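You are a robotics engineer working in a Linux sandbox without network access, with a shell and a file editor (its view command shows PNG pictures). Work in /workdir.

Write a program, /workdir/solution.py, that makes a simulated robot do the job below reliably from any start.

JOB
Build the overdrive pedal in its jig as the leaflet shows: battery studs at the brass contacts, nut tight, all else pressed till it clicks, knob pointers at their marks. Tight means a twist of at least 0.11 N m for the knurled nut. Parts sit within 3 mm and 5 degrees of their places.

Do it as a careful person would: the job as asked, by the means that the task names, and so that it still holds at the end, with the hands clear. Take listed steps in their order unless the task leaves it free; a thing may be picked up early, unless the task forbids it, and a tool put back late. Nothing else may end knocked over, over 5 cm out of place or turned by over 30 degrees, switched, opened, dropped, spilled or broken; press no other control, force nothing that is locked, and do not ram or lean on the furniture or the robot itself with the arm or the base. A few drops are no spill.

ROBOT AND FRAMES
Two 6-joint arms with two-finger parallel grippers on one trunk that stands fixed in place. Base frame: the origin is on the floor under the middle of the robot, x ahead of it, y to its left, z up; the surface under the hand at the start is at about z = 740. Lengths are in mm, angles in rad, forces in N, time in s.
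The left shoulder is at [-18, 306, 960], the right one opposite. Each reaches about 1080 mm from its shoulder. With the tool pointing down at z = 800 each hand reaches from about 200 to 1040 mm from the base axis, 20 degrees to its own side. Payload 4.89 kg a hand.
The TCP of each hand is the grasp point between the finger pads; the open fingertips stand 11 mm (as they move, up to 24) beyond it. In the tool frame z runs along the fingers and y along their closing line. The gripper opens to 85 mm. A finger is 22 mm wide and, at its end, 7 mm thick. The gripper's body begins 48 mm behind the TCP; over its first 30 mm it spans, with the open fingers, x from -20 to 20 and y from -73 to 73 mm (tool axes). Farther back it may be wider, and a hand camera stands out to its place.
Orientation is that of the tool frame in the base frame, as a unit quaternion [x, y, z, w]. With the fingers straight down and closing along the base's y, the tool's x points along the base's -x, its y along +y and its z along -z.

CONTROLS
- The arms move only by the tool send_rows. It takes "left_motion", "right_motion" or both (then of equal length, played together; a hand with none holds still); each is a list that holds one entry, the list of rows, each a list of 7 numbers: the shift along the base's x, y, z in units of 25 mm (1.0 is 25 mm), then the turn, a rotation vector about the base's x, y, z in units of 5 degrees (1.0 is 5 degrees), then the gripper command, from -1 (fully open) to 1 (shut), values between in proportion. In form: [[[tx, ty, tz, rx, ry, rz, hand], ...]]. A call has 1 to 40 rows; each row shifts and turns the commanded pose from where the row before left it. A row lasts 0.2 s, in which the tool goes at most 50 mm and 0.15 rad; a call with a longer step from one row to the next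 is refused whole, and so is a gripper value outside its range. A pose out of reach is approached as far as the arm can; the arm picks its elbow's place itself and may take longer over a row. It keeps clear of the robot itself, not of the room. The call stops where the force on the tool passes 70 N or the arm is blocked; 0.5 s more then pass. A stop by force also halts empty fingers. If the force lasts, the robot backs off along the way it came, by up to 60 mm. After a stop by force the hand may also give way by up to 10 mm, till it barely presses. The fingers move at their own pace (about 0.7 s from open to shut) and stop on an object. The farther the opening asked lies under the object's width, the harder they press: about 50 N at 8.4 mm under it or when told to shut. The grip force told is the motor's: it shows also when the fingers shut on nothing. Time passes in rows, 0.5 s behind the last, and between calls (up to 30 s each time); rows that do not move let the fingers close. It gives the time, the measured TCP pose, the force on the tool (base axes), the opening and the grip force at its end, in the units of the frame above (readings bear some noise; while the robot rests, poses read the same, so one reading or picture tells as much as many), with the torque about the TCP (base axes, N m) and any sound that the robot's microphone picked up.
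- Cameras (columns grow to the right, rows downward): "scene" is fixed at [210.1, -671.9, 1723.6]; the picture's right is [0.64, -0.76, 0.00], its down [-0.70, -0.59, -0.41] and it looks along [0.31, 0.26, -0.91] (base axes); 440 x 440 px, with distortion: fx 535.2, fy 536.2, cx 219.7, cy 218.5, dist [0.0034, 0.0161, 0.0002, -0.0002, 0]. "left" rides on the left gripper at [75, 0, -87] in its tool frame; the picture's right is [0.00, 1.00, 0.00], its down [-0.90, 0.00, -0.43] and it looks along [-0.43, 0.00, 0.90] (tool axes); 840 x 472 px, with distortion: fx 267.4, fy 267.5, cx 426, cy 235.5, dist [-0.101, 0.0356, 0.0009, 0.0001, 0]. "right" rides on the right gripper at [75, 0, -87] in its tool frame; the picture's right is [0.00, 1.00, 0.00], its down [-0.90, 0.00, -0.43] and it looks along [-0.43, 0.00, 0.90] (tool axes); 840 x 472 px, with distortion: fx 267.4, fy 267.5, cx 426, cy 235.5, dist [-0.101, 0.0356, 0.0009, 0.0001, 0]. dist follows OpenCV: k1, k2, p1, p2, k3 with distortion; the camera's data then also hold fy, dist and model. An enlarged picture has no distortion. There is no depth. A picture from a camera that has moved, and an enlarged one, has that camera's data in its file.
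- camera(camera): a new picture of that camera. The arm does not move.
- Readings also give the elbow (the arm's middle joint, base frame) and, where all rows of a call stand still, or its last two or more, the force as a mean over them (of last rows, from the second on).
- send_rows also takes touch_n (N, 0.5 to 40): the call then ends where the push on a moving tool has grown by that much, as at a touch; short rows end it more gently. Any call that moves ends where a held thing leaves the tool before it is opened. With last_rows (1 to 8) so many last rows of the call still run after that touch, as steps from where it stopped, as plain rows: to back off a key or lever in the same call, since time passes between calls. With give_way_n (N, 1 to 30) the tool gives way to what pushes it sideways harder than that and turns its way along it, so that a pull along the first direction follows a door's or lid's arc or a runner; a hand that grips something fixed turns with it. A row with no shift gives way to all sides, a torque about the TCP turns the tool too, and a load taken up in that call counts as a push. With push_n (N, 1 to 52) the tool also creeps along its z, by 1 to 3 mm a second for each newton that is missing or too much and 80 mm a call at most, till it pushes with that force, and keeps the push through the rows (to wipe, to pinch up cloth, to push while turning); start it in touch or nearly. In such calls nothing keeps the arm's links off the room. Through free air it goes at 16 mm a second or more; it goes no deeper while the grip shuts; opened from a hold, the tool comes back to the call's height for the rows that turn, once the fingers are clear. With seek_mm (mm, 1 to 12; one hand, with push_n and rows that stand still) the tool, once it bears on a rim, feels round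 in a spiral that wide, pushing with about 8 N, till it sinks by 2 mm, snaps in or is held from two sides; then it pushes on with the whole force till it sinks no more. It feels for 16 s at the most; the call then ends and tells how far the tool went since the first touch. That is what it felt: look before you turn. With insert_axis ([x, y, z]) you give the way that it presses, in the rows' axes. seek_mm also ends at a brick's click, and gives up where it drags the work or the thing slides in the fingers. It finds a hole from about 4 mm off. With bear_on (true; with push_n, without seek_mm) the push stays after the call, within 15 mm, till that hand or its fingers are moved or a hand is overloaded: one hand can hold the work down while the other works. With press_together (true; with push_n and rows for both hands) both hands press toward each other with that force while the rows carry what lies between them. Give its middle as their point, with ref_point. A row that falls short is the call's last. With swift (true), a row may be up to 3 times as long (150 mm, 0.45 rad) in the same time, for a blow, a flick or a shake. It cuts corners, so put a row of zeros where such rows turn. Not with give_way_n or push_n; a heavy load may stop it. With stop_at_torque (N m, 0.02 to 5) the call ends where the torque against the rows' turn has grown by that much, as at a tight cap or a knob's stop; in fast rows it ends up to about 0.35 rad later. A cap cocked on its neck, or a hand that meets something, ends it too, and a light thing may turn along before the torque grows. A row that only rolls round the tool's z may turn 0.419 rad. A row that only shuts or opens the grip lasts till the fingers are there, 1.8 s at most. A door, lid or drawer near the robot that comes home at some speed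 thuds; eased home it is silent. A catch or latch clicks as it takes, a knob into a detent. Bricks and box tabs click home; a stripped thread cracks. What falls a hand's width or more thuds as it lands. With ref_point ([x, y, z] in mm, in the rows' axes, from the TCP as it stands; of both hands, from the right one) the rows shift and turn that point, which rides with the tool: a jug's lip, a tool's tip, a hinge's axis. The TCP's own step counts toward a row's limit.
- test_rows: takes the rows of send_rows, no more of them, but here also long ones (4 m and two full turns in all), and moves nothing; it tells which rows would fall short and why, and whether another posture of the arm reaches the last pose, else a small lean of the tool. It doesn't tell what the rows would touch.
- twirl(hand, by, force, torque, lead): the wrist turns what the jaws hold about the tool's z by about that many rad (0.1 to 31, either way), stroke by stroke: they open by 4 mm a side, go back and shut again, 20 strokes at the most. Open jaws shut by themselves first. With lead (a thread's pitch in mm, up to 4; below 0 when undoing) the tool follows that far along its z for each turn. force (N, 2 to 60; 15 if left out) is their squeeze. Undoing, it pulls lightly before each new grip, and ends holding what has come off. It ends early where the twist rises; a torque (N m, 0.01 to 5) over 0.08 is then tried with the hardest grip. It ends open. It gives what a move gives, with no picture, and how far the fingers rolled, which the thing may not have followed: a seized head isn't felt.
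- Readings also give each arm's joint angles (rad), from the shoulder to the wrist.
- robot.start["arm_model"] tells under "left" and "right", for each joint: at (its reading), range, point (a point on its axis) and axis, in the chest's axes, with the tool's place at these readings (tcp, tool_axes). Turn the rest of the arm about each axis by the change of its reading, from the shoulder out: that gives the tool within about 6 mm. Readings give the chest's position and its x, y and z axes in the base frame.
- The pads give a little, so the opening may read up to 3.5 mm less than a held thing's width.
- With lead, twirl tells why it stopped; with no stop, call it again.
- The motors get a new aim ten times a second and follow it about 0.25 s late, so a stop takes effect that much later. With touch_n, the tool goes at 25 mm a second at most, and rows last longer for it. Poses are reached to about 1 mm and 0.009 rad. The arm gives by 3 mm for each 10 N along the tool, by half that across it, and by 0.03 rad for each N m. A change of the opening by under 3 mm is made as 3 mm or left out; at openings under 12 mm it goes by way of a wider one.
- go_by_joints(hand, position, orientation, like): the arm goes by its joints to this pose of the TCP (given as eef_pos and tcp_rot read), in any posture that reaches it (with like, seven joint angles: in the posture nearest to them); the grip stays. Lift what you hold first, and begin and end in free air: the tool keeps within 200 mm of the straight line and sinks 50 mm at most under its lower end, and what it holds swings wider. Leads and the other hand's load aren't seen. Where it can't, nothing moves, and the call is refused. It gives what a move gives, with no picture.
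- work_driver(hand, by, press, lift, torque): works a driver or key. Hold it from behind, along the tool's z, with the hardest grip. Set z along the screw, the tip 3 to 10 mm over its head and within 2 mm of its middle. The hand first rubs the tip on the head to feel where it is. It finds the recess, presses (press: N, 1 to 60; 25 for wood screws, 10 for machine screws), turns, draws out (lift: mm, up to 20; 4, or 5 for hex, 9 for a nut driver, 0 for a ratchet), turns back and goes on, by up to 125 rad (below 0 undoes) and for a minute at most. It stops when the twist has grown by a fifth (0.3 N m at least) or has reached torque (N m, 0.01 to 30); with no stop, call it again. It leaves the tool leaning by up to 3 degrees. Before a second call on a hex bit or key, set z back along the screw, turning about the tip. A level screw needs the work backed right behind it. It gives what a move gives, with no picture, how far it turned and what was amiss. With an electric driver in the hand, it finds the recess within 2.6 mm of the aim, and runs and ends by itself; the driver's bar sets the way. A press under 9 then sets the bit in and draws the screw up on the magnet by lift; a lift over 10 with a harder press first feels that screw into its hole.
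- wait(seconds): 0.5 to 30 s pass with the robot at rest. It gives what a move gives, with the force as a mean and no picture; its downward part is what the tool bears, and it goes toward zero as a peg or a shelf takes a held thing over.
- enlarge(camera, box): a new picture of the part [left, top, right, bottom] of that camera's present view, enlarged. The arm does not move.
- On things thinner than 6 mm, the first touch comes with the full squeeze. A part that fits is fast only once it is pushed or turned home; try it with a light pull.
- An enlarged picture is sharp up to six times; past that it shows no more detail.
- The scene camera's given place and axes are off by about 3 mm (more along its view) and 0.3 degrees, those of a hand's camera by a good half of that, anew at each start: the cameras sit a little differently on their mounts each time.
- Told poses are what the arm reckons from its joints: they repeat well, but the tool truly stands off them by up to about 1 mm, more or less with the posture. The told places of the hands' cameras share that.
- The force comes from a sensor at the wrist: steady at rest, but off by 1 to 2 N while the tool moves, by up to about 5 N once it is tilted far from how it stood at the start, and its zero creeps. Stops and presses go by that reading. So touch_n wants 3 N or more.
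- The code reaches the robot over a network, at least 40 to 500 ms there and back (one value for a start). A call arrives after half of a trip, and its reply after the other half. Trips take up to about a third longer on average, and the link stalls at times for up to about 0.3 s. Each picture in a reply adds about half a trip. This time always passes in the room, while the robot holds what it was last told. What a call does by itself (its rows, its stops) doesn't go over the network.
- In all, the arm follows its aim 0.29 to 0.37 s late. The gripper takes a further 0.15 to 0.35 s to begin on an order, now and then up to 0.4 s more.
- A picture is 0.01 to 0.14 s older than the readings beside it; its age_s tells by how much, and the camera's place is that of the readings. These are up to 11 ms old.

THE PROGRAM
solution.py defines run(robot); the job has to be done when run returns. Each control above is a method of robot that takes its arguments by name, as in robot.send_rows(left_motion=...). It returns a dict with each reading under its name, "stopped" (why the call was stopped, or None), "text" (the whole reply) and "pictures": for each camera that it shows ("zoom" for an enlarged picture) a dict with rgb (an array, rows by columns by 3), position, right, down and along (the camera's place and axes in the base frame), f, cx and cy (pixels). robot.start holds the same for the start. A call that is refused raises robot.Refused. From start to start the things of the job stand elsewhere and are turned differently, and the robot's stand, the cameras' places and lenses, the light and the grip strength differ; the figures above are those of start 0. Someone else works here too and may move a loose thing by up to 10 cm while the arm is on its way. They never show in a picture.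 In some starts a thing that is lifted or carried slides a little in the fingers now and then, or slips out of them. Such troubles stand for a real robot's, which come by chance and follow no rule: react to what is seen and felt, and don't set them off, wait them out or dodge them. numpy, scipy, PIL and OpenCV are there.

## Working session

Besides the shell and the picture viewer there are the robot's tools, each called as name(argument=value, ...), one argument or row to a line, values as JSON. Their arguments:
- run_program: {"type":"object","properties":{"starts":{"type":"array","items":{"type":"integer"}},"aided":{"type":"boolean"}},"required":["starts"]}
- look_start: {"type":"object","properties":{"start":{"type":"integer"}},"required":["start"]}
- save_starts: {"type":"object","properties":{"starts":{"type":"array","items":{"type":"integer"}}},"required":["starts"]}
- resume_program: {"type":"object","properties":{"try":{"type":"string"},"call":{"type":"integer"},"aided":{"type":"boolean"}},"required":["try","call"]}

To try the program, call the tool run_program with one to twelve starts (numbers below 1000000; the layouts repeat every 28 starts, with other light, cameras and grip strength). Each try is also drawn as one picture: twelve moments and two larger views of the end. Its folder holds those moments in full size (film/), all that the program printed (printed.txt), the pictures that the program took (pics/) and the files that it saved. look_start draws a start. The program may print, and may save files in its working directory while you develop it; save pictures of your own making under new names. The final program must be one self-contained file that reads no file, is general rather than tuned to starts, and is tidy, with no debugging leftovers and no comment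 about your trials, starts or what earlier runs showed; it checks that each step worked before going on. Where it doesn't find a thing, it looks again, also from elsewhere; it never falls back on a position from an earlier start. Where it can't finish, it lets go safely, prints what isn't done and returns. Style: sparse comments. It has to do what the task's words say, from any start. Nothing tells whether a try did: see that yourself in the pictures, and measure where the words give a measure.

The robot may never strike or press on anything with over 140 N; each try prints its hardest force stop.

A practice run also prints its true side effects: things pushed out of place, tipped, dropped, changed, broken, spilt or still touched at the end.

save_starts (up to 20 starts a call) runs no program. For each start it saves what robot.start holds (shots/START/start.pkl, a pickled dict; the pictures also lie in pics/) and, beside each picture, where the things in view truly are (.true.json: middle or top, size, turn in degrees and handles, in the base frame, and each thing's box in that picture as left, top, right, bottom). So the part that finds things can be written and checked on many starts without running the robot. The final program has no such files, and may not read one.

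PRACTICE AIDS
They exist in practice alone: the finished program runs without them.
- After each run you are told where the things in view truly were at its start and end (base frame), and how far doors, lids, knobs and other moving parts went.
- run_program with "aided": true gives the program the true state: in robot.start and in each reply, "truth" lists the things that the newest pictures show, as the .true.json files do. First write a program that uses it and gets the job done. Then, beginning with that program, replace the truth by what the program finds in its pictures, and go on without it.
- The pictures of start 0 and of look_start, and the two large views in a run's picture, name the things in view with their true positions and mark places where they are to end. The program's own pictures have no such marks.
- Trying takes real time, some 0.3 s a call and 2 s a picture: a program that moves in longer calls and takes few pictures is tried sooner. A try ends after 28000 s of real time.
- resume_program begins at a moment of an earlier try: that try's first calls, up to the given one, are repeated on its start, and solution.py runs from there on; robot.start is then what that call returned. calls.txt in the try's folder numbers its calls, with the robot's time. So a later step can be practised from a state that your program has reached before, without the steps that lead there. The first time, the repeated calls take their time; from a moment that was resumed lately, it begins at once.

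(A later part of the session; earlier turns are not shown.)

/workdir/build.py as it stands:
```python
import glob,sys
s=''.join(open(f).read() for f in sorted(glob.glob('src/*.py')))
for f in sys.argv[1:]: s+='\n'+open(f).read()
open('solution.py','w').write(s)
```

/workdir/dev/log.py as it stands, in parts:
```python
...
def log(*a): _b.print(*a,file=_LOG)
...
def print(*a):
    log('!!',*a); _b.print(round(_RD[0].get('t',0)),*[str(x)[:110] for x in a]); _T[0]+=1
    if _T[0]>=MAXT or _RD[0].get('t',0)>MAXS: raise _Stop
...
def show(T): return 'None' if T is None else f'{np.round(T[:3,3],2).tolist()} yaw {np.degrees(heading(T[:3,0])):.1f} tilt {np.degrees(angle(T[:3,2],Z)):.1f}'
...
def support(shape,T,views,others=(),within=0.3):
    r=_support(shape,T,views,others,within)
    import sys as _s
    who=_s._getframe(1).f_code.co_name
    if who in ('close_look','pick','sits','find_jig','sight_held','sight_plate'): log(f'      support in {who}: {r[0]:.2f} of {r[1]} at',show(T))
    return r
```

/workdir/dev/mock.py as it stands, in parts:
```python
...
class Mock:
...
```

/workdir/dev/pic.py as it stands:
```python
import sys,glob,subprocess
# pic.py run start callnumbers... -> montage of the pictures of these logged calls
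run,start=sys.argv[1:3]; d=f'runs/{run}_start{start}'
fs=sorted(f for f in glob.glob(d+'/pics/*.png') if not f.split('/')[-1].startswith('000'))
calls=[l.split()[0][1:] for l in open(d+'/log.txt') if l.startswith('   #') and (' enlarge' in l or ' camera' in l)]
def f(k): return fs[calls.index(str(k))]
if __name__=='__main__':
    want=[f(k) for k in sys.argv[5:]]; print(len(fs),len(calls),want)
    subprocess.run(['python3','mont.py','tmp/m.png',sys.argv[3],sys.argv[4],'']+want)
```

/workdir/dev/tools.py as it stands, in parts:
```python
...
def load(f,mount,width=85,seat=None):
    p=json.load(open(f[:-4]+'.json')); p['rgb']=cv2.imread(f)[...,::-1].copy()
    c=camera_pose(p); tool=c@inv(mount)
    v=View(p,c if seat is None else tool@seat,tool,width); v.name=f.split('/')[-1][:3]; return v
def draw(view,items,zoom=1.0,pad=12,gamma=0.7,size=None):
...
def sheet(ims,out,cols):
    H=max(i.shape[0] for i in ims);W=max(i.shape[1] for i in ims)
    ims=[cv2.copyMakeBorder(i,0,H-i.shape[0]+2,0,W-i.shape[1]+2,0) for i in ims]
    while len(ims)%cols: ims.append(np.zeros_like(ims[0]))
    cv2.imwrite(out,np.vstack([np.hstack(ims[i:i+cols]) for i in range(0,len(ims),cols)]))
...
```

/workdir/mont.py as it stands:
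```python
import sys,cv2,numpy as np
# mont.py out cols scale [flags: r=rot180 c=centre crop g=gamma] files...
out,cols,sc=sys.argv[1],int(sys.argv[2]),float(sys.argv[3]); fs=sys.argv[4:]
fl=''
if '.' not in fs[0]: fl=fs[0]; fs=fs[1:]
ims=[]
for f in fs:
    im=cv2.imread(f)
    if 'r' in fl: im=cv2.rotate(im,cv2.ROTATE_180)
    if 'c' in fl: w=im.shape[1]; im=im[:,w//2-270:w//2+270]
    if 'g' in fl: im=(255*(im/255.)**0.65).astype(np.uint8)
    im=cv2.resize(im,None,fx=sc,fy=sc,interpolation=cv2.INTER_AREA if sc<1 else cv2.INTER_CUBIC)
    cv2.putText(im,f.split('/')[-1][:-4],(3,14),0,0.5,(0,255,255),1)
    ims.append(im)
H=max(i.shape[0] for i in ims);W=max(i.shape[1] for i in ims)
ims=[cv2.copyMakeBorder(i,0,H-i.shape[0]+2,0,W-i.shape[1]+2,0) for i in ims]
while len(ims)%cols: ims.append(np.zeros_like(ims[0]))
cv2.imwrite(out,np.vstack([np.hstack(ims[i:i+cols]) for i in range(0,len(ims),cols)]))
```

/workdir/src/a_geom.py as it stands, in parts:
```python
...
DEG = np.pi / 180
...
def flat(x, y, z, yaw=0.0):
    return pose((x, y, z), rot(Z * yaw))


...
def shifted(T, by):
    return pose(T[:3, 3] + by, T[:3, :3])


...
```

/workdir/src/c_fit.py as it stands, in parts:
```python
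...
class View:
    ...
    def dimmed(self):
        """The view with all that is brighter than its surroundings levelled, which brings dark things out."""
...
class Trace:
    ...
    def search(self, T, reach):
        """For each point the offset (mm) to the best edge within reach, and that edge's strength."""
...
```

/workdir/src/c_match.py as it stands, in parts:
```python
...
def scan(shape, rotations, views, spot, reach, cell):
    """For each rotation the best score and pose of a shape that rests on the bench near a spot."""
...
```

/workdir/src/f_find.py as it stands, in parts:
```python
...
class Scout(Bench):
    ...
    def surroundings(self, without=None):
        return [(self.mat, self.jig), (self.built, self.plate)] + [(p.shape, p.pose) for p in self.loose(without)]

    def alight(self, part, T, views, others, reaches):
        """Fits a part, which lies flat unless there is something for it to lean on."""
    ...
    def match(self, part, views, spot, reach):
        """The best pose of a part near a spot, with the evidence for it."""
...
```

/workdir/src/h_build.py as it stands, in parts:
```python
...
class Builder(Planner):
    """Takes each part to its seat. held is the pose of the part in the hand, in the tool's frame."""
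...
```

```bash
cd /workdir && python3 dev/pic.py 020 63 4 0.7 108 110 142 144 147 151 256 258
```

```text
140 139 ['runs/020_start63/pics/127_zoom.png', 'runs/020_start63/pics/129_zoom.png', 'runs/020_start63/pics/164_zoom.png', 'runs/020_start63/pics/166_zoom.png', 'runs/020_start63/pics/169_zoom.png', 'runs/020_start63/pics/174_zoom.png', 'runs/020_start63/pics/287_zoom.png', 'runs/020_start63/pics/289_zoom.png']
```

View /workdir/tmp/m.png

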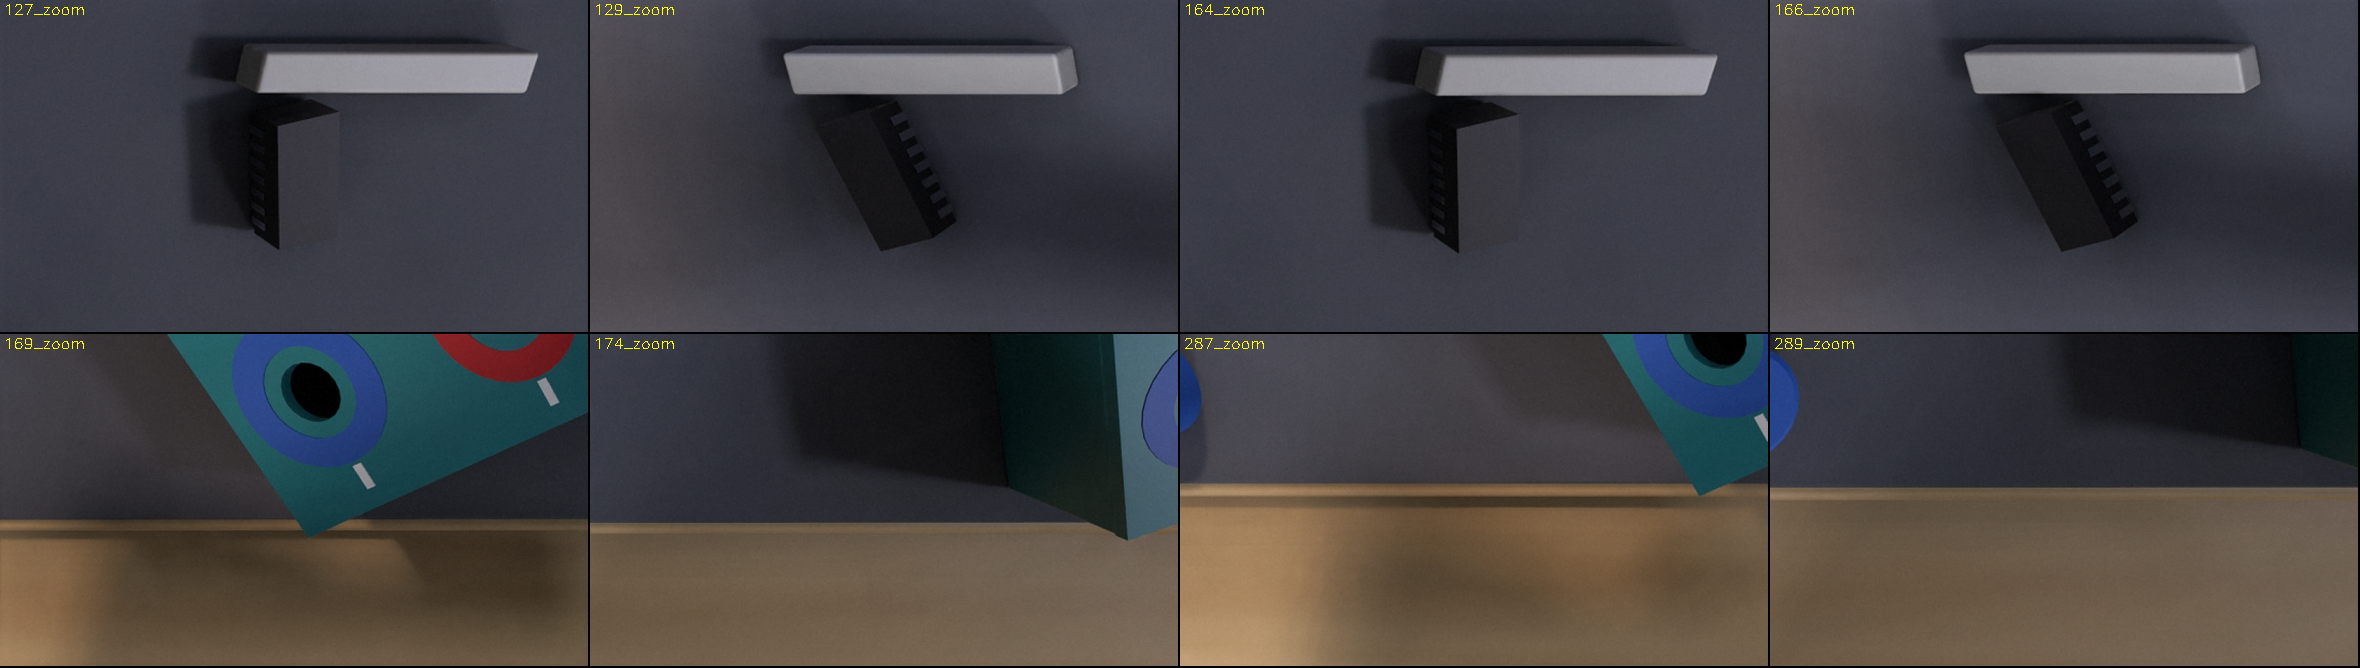

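```bash
cd /workdir && python3 build.py && cat > dev/replay.py <<'E'
import re,importlib
from dev.sets import *
class Run:
    """offline access to a logged run (approximate mount: translation only)"""
    def __init__(s,run,start):
        s.d=d=f'/workdir/runs/{run}_start{start}'; s.L=open(d+'/log.txt').read().split('\n')
        s.fs=sorted(f for f in glob.glob(d+'/pics/*.png') if not f.split('/')[-1].startswith('000'))
        s.calls=[int(l.split()[0][1:]) for l in s.L if l.startswith('   #') and (' enlarge' in l or ' camera' in l)]
        s.B=Builder(Mock(start%28)); s.B.arm=s.B.arms[0]
    def line(s,k): return next(i for i,l in enumerate(s.L) if l.startswith(f'   #{k} '))
    def before(s,k,key): return next(l for l in s.L[s.line(k)::-1] if key in l)
    def P(s,l):
        m=re.search(r'(\[[^\]]*\]) yaw (\S+)',l); return flat(*eval(m.group(1)),float(m.group(2))*DEG)
    def view(s,k,width=85):
        side=s.L[s.line(k)].split()[2]; A=s.B.arms[side=='l']
        dm=np.array([float(x) for x in s.before(k,'< calibrate').split('mount [')[1][:-1].split()])
        return load(s.fs[s.calls.index(k)],A.told_mount,width,shifted(A.told_mount,dm))
    def at(s,k):
        B=s.B; B.plate=s.P(s.before(k,'< calibrate')); B.jig=B.plate; B.leaflet=s.P(s.before(k,'< locate')); return B
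E
cat > tmp/t41.py <<'E'
from dev.replay import *
R=Run('020',63); B=R.at(108); p=B.parts[1]; p.pose=flat(516.1,-400.8,751,-165.6*DEG); p.doubt=2
views=[R.view(108),R.view(110)]; others=B.surroundings(p)
T=B.alight(p,p.pose,views,others,(2.2,1.4,.9)); print(show(T),support(p.shape,T,views,others,.4))
dv=[v.dimmed() for v in views]
T2=B.alight(p,p.pose,dv,others,(2.2,1.4,.9)); print(show(T2),support(p.shape,T2,dv,others,.4))
found=sorted(scan(p.body,p.attitudes,dv,p.centre,8,p.cell),key=lambda f:-f[0])
for f in found[:8]: print(round(f[0],1),show(f[1]))
w,U=B.match(p,views,p.centre,8); print(w,show(U))
sheet([draw(v,[(p.shape,T)],size=500,pad=90) for v in views+dv]+[draw(v,[(p.shape,U)],size=500,pad=90) for v in dv],'tmp/m.png',4)
E
./py tmp/t41.py
```

```text
[ 516.15 -400.98  751.86] yaw -165.33 tilt 0.02 (0.5806791874283574, 323)
[ 516.15 -400.98  751.86] yaw -165.33 tilt 0.02 (0.5830092116310469, 323)
46.4 [ 508.1 -402.8  751. ] yaw 88.66 tilt 0.00
43.1 [ 509.06 -401.34  748.27] yaw 88.66 tilt 20.00
32.8 [ 517.1 -405.8  743. ] yaw -167.90 tilt 0.00
31.8 [ 509.14 -405.26  748.27] yaw 88.66 tilt 20.00
31.5 [ 517.1 -405.8  752. ] yaw 12.10 tilt 180.00
30.1 [ 508.94 -411.22  760.5 ] yaw -79.24 tilt 90.00
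29.8 [ 508.1 -403.8  755. ] yaw -91.34 tilt 180.00
29.7 [ 514.56 -405.8   744.27] yaw 0.00 tilt 20.00
12.481966308864347 [ 507.23 -402.25  751.44] yaw 89.79 tilt 0.00
```

View /workdir/tmp/m.png

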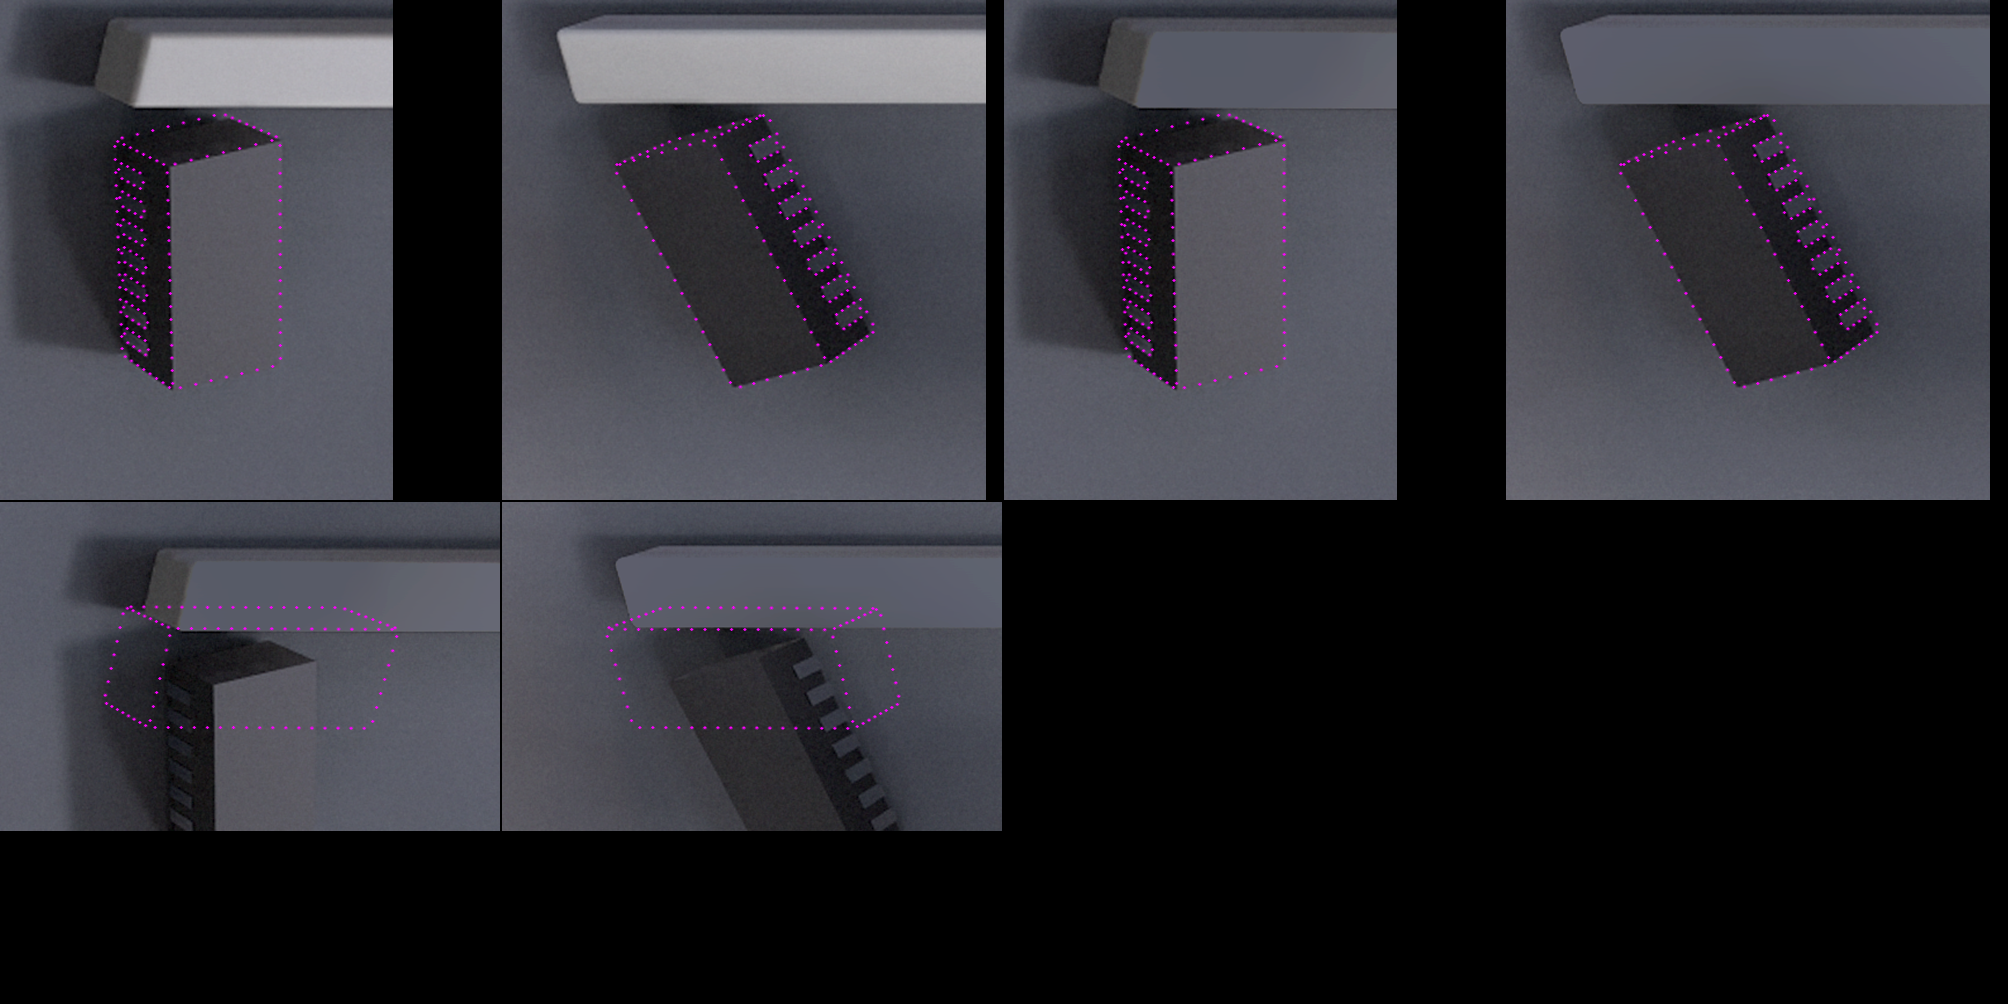

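```bash
cd /workdir && grep -n "^!!\|< close_look\|< to_mat\|< to_seat\|< put_down\|< sight_held\|< locate" runs/020_start68/log.txt | cut -c1-200 | head -64
```

```text
30:< locate cpu 10.0 leaflet [746.17, -20.27, 739.75] yaw -90.3 tilt 0.2
47:< close_look cpu 1.1 True [336.0, 193.5, 773.2] yaw 85.2 tilt 0.1 TRUE [336.0, 193.0, 772.0] yaw 85.0 tilt 0
49:< to_seat cpu 0.5 right w 18 open 28.5 tool [0.0, -17.5, 32.76] yaw 90.0 tilt 180.0 pick lean 0
69:< sight_held cpu 0.2 True [18.36, -0.03, 32.26] yaw 89.8 tilt 179.7 centre [480.3 -84.6 844.6] TRUE [480.0, -84.0, 843.0] yaw -90.0 tilt 0
118:< close_look cpu 0.8 True [306.7, 12.5, 744.4] yaw -179.4 tilt 90.0 TRUE [308.0, 12.0, 744.0] yaw -179.0 tilt 90
120:< to_seat cpu 0.0 None
122:< to_seat cpu 0.0 None
124:< to_mat cpu 0.5 -9.0 right w 9 open 15.5 tool [-0.0, -23.66, 4.5] yaw 180.0 tilt 90.0 pick lean 0 -> [356.06, -15.65, 755.49] yaw -179.4 tilt 90.0
126:< to_mat cpu 0.4 -9.0 left w 9 open 15.5 tool [-0.0, -23.66, 4.5] yaw 180.0 tilt 90.0 pick lean 0 -> [356.06, -15.65, 755.49] yaw -179.4 tilt 90.0
144:< put_down cpu 0.1 [355.8, -19.9, 755.5] yaw -179.4 tilt 90.0
153:< close_look cpu 0.8 True [355.2, -19.3, 755.6] yaw 1.0 tilt 90.0 TRUE [356.0, -20.0, 755.0] yaw -179.0 tilt 90
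155:< to_seat cpu 0.0 None
157:< to_seat cpu 0.0 None
159:< to_mat cpu 0.5 6.5 right w 20 open 30.5 tool [0.0, 23.27, 17.32] yaw 90.0 tilt 108.0 pick lean 18 -> [354.82, -20.18, 752.17] yaw 91.0 tilt 16.7
161:< to_mat cpu 0.5 6.5 left w 20 open 30.5 tool [0.0, 23.27, 17.32] yaw 90.0 tilt 108.0 pick lean 18 -> [354.82, -20.18, 752.17] yaw 91.0 tilt 16.7
178:< put_down cpu 0.1 [356.6, -19.7, 762.2] yaw 91.3 tilt 0.0
187:< close_look cpu 0.9 True [351.8, -19.9, 755.8] yaw 91.2 tilt 0.0 TRUE [353.0, -20.0, 755.0] yaw -89.0 tilt 0
189:< to_seat cpu 1.0 right w 20 open 30.5 tool [0.0, 4.4, 27.19] yaw 90.0 tilt 180.0 pick lean 0
206:< sight_held cpu 0.1 True [-4.03, 0.14, 27.1] yaw 90.2 tilt 179.8 centre [466.8 -20.6 826. ] TRUE [468.0, -21.0, 826.0] yaw -90.0 tilt 1
234:< close_look cpu 0.6 True [357.2, 289.8, 759.5] yaw 42.2 tilt 0.1 TRUE [359.0, 290.0, 759.0] yaw 42.0 tilt 0
236:< to_seat cpu 0.7 right w 46 open 56.5 tool [1.0, 0.0, 32.35] yaw -90.0 tilt 180.0 pick lean 0
249:!! battery: a move ended early: stopped in row 17 (right hand): the held thing left the tool; the commanded pose is now the measured one
278:< close_look cpu 0.6 False [416.6, 6.6, 759.4] yaw -79.3 tilt 0.1 TRUE [408.0, 47.0, 759.0] yaw -63.0 tilt 0
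294:< locate cpu 8.4 leaflet [746.17, -20.27, 739.75] yaw -90.3 tilt 0.2
309:< close_look cpu 0.7 True [405.9, 48.4, 759.5] yaw -63.1 tilt 0.0 TRUE [408.0, 47.0, 759.0] yaw -63.0 tilt 0
311:< to_seat cpu 0.8 right w 46 open 56.5 tool [1.0, 2.4, 32.35] yaw 90.0 tilt 180.0 pick lean 0
328:< sight_held cpu 0.1 False [1.8, -0.28, 33.03] yaw 89.9 tilt 174.0 centre [426.  -19.7 830. ] TRUE [423.0, -21.0, 827.0] yaw -90.0 tilt 3
329:!! battery: it has slipped in the fingers
338:< put_down cpu 0.1 [387.2, -110.2, 762.7] yaw -93.3 tilt 0.0
365:< close_look cpu 0.6 True [382.5, -110.2, 759.5] yaw -93.6 tilt 0.0 TRUE [384.0, -112.0, 759.0] yaw -94.0 tilt 0
367:< to_seat cpu 0.7 right w 46 open 56.5 tool [1.0, -2.4, 32.35] yaw -90.0 tilt 180.0 pick lean 0
375:!! battery: the grasp missed
404:< close_look cpu 0.7 False [382.5, -110.2, 759.5] yaw -93.6 tilt 0.0 TRUE [371.0, -190.0, 759.0] yaw -97.0 tilt 0
420:< locate cpu 8.3 leaflet [746.17, -20.27, 739.75] yaw -90.3 tilt 0.2
435:< close_look cpu 0.6 True [370.4, -188.1, 759.4] yaw -96.9 tilt 0.0 TRUE [371.0, -190.0, 759.0] yaw -97.0 tilt 0
437:< to_seat cpu 0.7 right w 46 open 56.5 tool [1.0, -2.4, 32.35] yaw -90.0 tilt 180.0 pick lean 0
455:< sight_held cpu 0.1 True [-2.61, 0.94, 32.07] yaw -90.3 tilt 180.0 centre [422.8 -19.6 830.1] TRUE [423.0, -21.0, 830.0] yaw -90.0 tilt 0
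486:< close_look cpu 0.9 True [579.1, -104.8, 762.2] yaw -1.3 tilt 16.8 TRUE [580.0, -106.0, 762.0] yaw -1.0 tilt 17
488:< to_seat cpu 0.4 right w 56 open 66.5 tool [0.0, 0.0, 33.99] yaw -90.0 tilt 180.0 pick lean 17
506:< sight_held cpu 0.1 True [0.66, 0.07, 34.06] yaw -90.0 tilt 179.8 centre [464.8  44.8 835.4] TRUE [466.0, 45.0, 835.0] yaw -90.0 tilt 1
535:< close_look cpu 0.6 True [308.2, -174.4, 752.0] yaw 93.2 tilt 90.0 TRUE [309.0, -175.0, 752.0] yaw -87.0 tilt 90
537:< to_seat cpu 0.0 None
539:< to_seat cpu 0.0 None
541:< to_mat cpu 0.5 9.1 right w 25 open 35.5 tool [-0.29, -20.12, 15.17] yaw 89.2 tilt 102.0 pick lean 12 -> [356.23, -22.1, 756.31] yaw 3.9 tilt 25.7
543:< to_mat cpu 0.5 9.2 left w 25 open 35.5 tool [-0.27, -18.13, 16.96] yaw 89.2 tilt 108.0 pick lean 18 -> [356.23, -22.1, 756.31] yaw 3.9 tilt 25.7
560:< put_down cpu 0.1 [355.5, -20.2, 762.4] yaw 4.4 tilt 0.0
569:< close_look cpu 0.7 True [355.3, -25.4, 755.6] yaw -145.2 tilt 0.0 TRUE [356.0, -26.0, 755.0] yaw -162.0 tilt 0
571:< to_seat cpu 1.7 right w 25 open 35.5 tool [0.0, 0.0, 26.0] yaw -38.1 tilt 180.0 pick lean 0
588:< sight_held cpu 0.1 True [0.55, 0.01, 26.06] yaw -38.3 tilt 179.5 centre [448.1 -20.2 826.8] TRUE [449.0, -20.0, 827.0] yaw -159.0 tilt 1
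706:< close_look cpu 0.6 True [584.5, -294.6, 746.1] yaw 37.3 tilt 0.0 TRUE [585.0, -295.0, 746.0] yaw 162.0 tilt 0
708:< to_seat cpu 0.4 right w 21 open 25.5 tool [0.0, 0.0, 26.15] yaw 142.5 tilt 180.0 pick lean 0
726:< sight_held cpu 0.1 True [0.05, 0.01, 26.16] yaw 142.3 tilt 179.8 centre [447.9 -20.  828.2] TRUE [449.0, -20.0, 828.0] yaw 162.0 tilt 0
758:< close_look cpu 0.9 True [412.5, -230.1, 759.3] yaw 162.7 tilt 0.0 TRUE [413.0, -231.0, 759.0] yaw 163.0 tilt 0
760:< to_seat cpu 0.7 right w 16.3 open 26.8 tool [0.0, 0.0, 28.79] yaw 35.1 tilt 180.0 pick lean 0
777:< sight_held cpu 0.1 True [0.54, -0.01, 28.83] yaw 36.7 tilt 179.9 centre [511.9  -5.5 830.2] TRUE [511.0, -5.0, 830.0] yaw -90.0 tilt 1
807:< close_look cpu 0.9 True [504.5, -256.0, 759.4] yaw 53.4 tilt 0.0 TRUE [505.0, -257.0, 759.0] yaw 53.0 tilt 0
809:< to_seat cpu 0.6 right w 16.3 open 26.8 tool [0.0, 0.0, 28.79] yaw 145.6 tilt 180.0 pick lean 0
824:!! out of time
```

```bash
cd /workdir && grep -c "pop\|crack\|thud" runs/020_start*/log.txt | tr '\n' ' '; echo; grep -h "pop\|crack\|thud" runs/020_start*/log.txt | cut -c1-200; for s in 56 58 59 60 61 62 64 65 67 68 69; do python3 - $s <<'E'
import sys,re
L=open(f'runs/020_start{sys.argv[1]}/log.txt').read().split('\n')
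a=next(i for i,l in enumerate(L) if l.startswith('> screw')); b=next(i for i,l in enumerate(L) if l.startswith('< screw'))
S=L[a:b]; k=next(i for i,l in enumerate(S) if 'stopped' in l)
out=[];w=[]
for l in S[k-7:]:
    m=re.search(r'q6 (\S+) F .* M (\S+) w (\S+)',l)
    if not m: continue
    if 'wait' in l: w.append(float(m.group(2)))
    else:
        if w: out.append(f'({sum(w)/len(w):.2f})'); w=[]
        out.append(('S' if 'stopped' in l else '')+m.group(1)+('o' if float(m.group(3))>30 else ''))
out.append(f'({sum(w)/len(w):.2f})')
t=[float(re.search(r' t(\S+)',l).group(1)) for l in S if l.startswith('   #')]
print(sys.argv[1],f'{t[-1]-t[0]:.0f}s',' '.join(out),[l for l in L[b:b+12] if 'support in sits' in l][0][30:])
E
done
```

```text
runs/020_start56/log.txt:0 runs/020_start58/log.txt:0 runs/020_start59/log.txt:0 runs/020_start60/log.txt:0 runs/020_start61/log.txt:0 runs/020_start62/log.txt:0 runs/020_start63/log.txt:0 runs/020_start64/log.txt:0 runs/020_start65/log.txt:0 runs/020_start67/log.txt:0 runs/020_start68/log.txt:1 runs/020_start69/log.txt:0 
   #445 t820.4 r send_rows 4 {'push_n': 2} [448.1, -20.1, 817.9] lean 1 q6 0.56 F [4.0, 1.8, 3.2] M 0.02 w 20.2 heard: pop
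56 159s -2.90o -2.90o (0.01) -2.90 -0.91 S-0.27 (-0.05) -0.25 (0.12) -0.21 (0.13) -0.18 (0.15) -0.15 (0.17) -0.11 (0.18)  136 at [499.77, -420.41, 785.04] yaw 11.7 tilt 0.2
58 146s -2.90o -2.90o (-0.00) -2.90 -0.90 S-0.18 (-0.12) -0.16 (0.12) -0.13 (0.13) -0.09 (0.13) -0.06 (0.16)  135 at [549.46, -420.02, 784.72] yaw 125.5 tilt 0.2
59 142s -2.91o -2.91o (0.00) -2.91 -0.91 S-0.24 (-0.11) -0.22 (0.12) -0.19 (0.13) -0.15 (0.15) -0.12 (0.17)  136 at [499.6, -420.13, 784.55] yaw -175.5 tilt 0.1
60 154s -2.90o -2.90o (0.03) -2.90 -0.90 S-0.18 (-0.09) -0.15 (0.13) -0.12 (0.10) -0.09 (0.13) -0.05 (0.16) -0.01 (0.18) 0.02 (0.19) 0.06 (0.20)  136 at [755.81, -49.98, 785.15] yaw -90.1 tilt 0.1
61 181s -2.90o -2.90o (0.01) -2.90 -0.91 S-0.21 (-0.10) -0.19 (0.11) -0.15 (0.11) -0.12 (0.13) -0.09 (0.14) -0.05 (0.13) -0.02 (0.18) 0.02 (0.18) 0.06 (0.19)  136 at [498.55, -470.59, 784.12] yaw 3.2 tilt 0.1
62 170s -2.90o -2.90o (0.01) -2.90 -0.90 S-0.04 (-0.13) -0.02 (0.10) 0.01 (0.13) 0.05 (0.15) 0.09 (0.17) 0.12 (0.17) 0.15 (0.19)  136 at [499.62, -420.84, 784.7] yaw 143.0 tilt 0.1
64 149s -2.90o -2.89o (0.00) -2.89 -0.90 S-0.29 (-0.09) -0.26 (0.11) -0.23 (0.13) -0.19 (0.15) -0.16 (0.18)  136 at [498.38, -521.48, 785.05] yaw -164.3 tilt 0.1
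65 147s -2.90o -2.90o (-0.00) -2.90 -0.90 S-0.29 (-0.08) -0.27 (0.12) -0.24 (0.11) -0.20 (0.15) -0.16 (0.16) -0.13 (0.18)  136 at [497.87, -520.52, 784.88] yaw 13.3 tilt 0.3
67 150s -2.91o -2.90o (0.00) -2.90 -0.91 S-0.33 (-0.10) -0.30 (0.09) -0.26 (0.10) -0.23 (0.12) -0.19 (0.13) -0.16 (0.14) -0.12 (0.14) -0.09 (0.18)  136 at [755.22, 90.52, 784.13] yaw 134.2 tilt 0.2
68 166s -2.90o -2.90o (0.02) -2.89 -0.90 S-0.28 (-0.09) -0.26 (0.12) -0.23 (0.15) -0.20 (0.15) -0.16 (0.20)  135 at [448.3, -20.0, 784.92] yaw -142.1 tilt 0.2
69 172s -2.90o -2.90o (-0.01) -2.90 -0.90 S-0.29 (-0.11) -0.26 (0.08) -0.23 (0.10) -0.19 (0.11) -0.16 (0.13) -0.12 (0.18)  135 at [756.13, -50.14, 785.42] yaw -129.7 tilt 0.2
```

```bash
cd /workdir && grep -v enlarge runs/020_start68/log.txt | grep -B14 -A12 "heard: pop" | cut -c1-200; grep -A1 -B1 "stopped.*torque" runs/020_start56/log.txt | cut -c1-260; for s in 56 58 59 60 61 64 65 67 69; do awk -v s=$s '/^> pick/{n=$3} n=="cap" && /^< lower/{l=$5" "$6" "$7; f=1; o=""} f && /push_n/{match($0,/\[[^\]]*\] lean/); split(substr($0,RSTART,RLENGTH),a,","); match($0,/F \[[^\]]*\]/); o=o" z"a[3]" "substr($0,RSTART,RLENGTH)($0~/snap/?" SNAP":"")} f && /support in sits/{gsub(/ lean|\]/,"",o); print s,"|",l,o,$10; f=0}' runs/020_start$s/log.txt; done | cut -c1-260
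```

```text
      support in sight_held: 0.80 of 113 at [448.18, -19.94, 821.85] yaw 37.4 tilt 0.0
< sight_held cpu 0.1 True [0.05, 0.01, 26.16] yaw 142.3 tilt 179.8 centre [447.9 -20.  828.2] TRUE [449.0, -20.0, 828.0] yaw 162.0 tilt 0
> sight_plate
      support in sight_plate: 0.69 of 308 at [465.88, -19.68, 751.48] yaw -90.2 tilt 0.2
< sight_plate cpu 0.1 [465.88, -19.68, 751.48] yaw -90.2 tilt 0.2
   #437 t806.0 r send_rows 2  [449.1, -19.8, 847.2] lean 0 q6 0.56 F [0.8, -0.1, 0.4] M -0.01 w 20.5 
   #438 t807.7 r send_rows 3 {'touch_n': 10} [447.9, -19.3, 836.3] lean 0 q6 0.56 F [0.9, 0.2, 0.2] M 0.03 w 20.5 
   #439 t808.9 r send_rows 1  [448.2, -20.4, 836.2] lean 0 q6 0.56 F [0.7, 0.6, 0.0] M 0.02 w 20.5 
   #440 t811.2 r send_rows 6 {'touch_n': 6} [448.1, -20.1, 825.6] lean 0 q6 0.56 F [1.1, 0.9, 1.2] M 0.03 w 20.5 stopped in row 6 (right hand): TOUCH
< lower cpu 0.3 [-0.16, -0.09, 1.49] yaw 0.1 tilt 0.3
   #441 t813.1 r send_rows 4 {'push_n': 12} [448.3, -19.9, 825.4] lean 0 q6 0.56 F [-1.8, -1.4, 12.3] M 0.03 w 20.5 
   #442 t814.9 r send_rows 4 {'push_n': 22} [448.1, -19.7, 825.3] lean 1 q6 0.56 F [-1.7, -1.7, 21.3] M 0.03 w 20.5 
   #443 t816.7 r send_rows 4 {'push_n': 32} [448.6, -19.7, 821.9] lean 1 q6 0.56 F [-1.3, 0.2, 25.9] M 0.03 w 20.5 
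   #444 t818.6 r send_rows 4 {'push_n': 42} [448.8, -19.9, 816.9] lean 1 q6 0.56 F [-2.7, -3.5, 41.5] M 0.06 w 20.2 heard: snap
   #445 t820.4 r send_rows 4 {'push_n': 2} [448.1, -20.1, 817.9] lean 1 q6 0.56 F [4.0, 1.8, 3.2] M 0.02 w 20.2 heard: pop
   #446 t822.4 r send_rows 1  [448.1, -20.1, 818.0] lean 1 q6 0.56 F [0.4, 0.9, -0.5] M 0.02 w 29.2 
   #447 t825.3 r send_rows 9 {'touch_n': 12} [446.8, -21.3, 860.7] lean 0 q6 0.56 F [0.6, 0.8, 0.1] M -0.00 w 29.2 
> sits cap
> sight_plate
      support in sight_plate: 0.67 of 404 at [465.85, -19.79, 751.62] yaw -90.2 tilt 0.3
< sight_plate cpu 0.1 [465.85, -19.79, 751.62] yaw -90.2 tilt 0.3
      support in sits: 0.83 of 149 at [448.13, -19.98, 798.94] yaw 37.4 tilt 0.3
< sits cpu 0.1 True TRUE [449.0, -20.0, 805.0] yaw 165.0 tilt 0
> close_look red knob
   #450 t828.9 r send_rows 4  [438.2, -130.4, 843.2] lean 0 q6 0.37 F [0.2, 0.8, -0.3] M 0.01 w 85.3 
   #452 t831.7 r send_rows 6  [438.4, -330.3, 843.0] lean 0 q6 -0.12 F [0.7, 0.4, -0.1] M 0.01 w 85.3 
      support in close_look: 0.75 of 376 at [412.49, -230.0, 751.16] yaw 162.7 tilt 0.0
   #252 t439.0 r send_rows 20 {'push_n': 6, 'stop_at_torque': 0.08} [499.7, -420.8, 810.4] lean 0 q6 -0.91 F [-1.7, 1.0, 5.6] M 0.03 w 24.8 
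   #253 t441.3 r send_rows 20 {'push_n': 6, 'stop_at_torque': 0.08} [499.7, -420.9, 810.3] lean 0 q6 -0.27 F [-0.2, 0.6, -0.3] M -0.11 w 24.8 stopped in row 8 (right hand): the torque grew by the amount asked
   #254 t442.6 r wait  {'seconds': 0.5} [499.7, -420.8, 810.3] lean 0 q6 -0.27 F [-0.2, 0.7, 0.0] M -0.06 w 24.8 
56 | [0.06, 0.01, 2.1]  z 826.1 F [-2.5, 0.5, 11.1 z 824.9 F [-2.9, 0.2, 20.6 SNAP z 825.0 F [2.0, -1.0, 2.6 798.39]
58 | [0.46, 0.0, 1.84]  z 825.4 F [0.3, 1.0, 10.3 z 825.1 F [-2.8, 1.9, 22.4 z 823.9 F [-2.1, 2.1, 32.3 SNAP z 824.0 F [3.6, 1.5, 3.3 797.89]
59 | [0.43, 0.05, 1.74]  z 825.3 F [0.9, -0.2, 10.6 z 824.3 F [-0.9, -0.1, 21.1 SNAP z 824.4 F [1.6, -0.9, 0.8 798.35]
60 | [0.21, 0.37, 1.31]  z 825.5 F [0.7, -0.9, 11.8 z 825.3 F [-3.1, -1.0, 22.5 z 821.6 F [-1.8, 0.0, 27.9 SNAP z 821.6 F [2.5, 0.6, 2.5 798.52]
61 | [-0.29, -0.03, 1.26]  z 824.2 F [0.1, 0.2, 10.1 z 823.2 F [-1.6, 2.8, 20.7 SNAP z 823.3 F [2.2, -0.8, 3.0 797.71]
64 | [-0.08, 0.08, 1.6]  z 826.1 F [0.0, 0.1, 10.0 z 825.9 F [-1.5, 1.4, 20.4 z 821.4 F [0.8, 1.0, 25.4 SNAP z 821.4 F [3.0, -0.5, 2.0 798.48]
65 | [0.2, -0.21, 1.79]  z 825.6 F [0.2, -0.4, 11.9 z 824.6 F [-1.3, -0.1, 20.3 SNAP z 824.6 F [2.3, -1.5, 2.3 798.25]
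67 | [0.12, -0.03, 1.71]  z 824.4 F [-2.0, -1.8, 12.2 z 823.4 F [-2.9, -3.9, 20.8 SNAP z 823.5 F [2.3, -0.3, 2.3 797.58]
69 | [0.23, -0.04, 1.46]  z 826.0 F [-3.4, -1.2, 12.2 z 825.1 F [-3.4, -1.6, 19.5 SNAP z 825.2 F [2.1, 1.6, 2.7 798.63]
```

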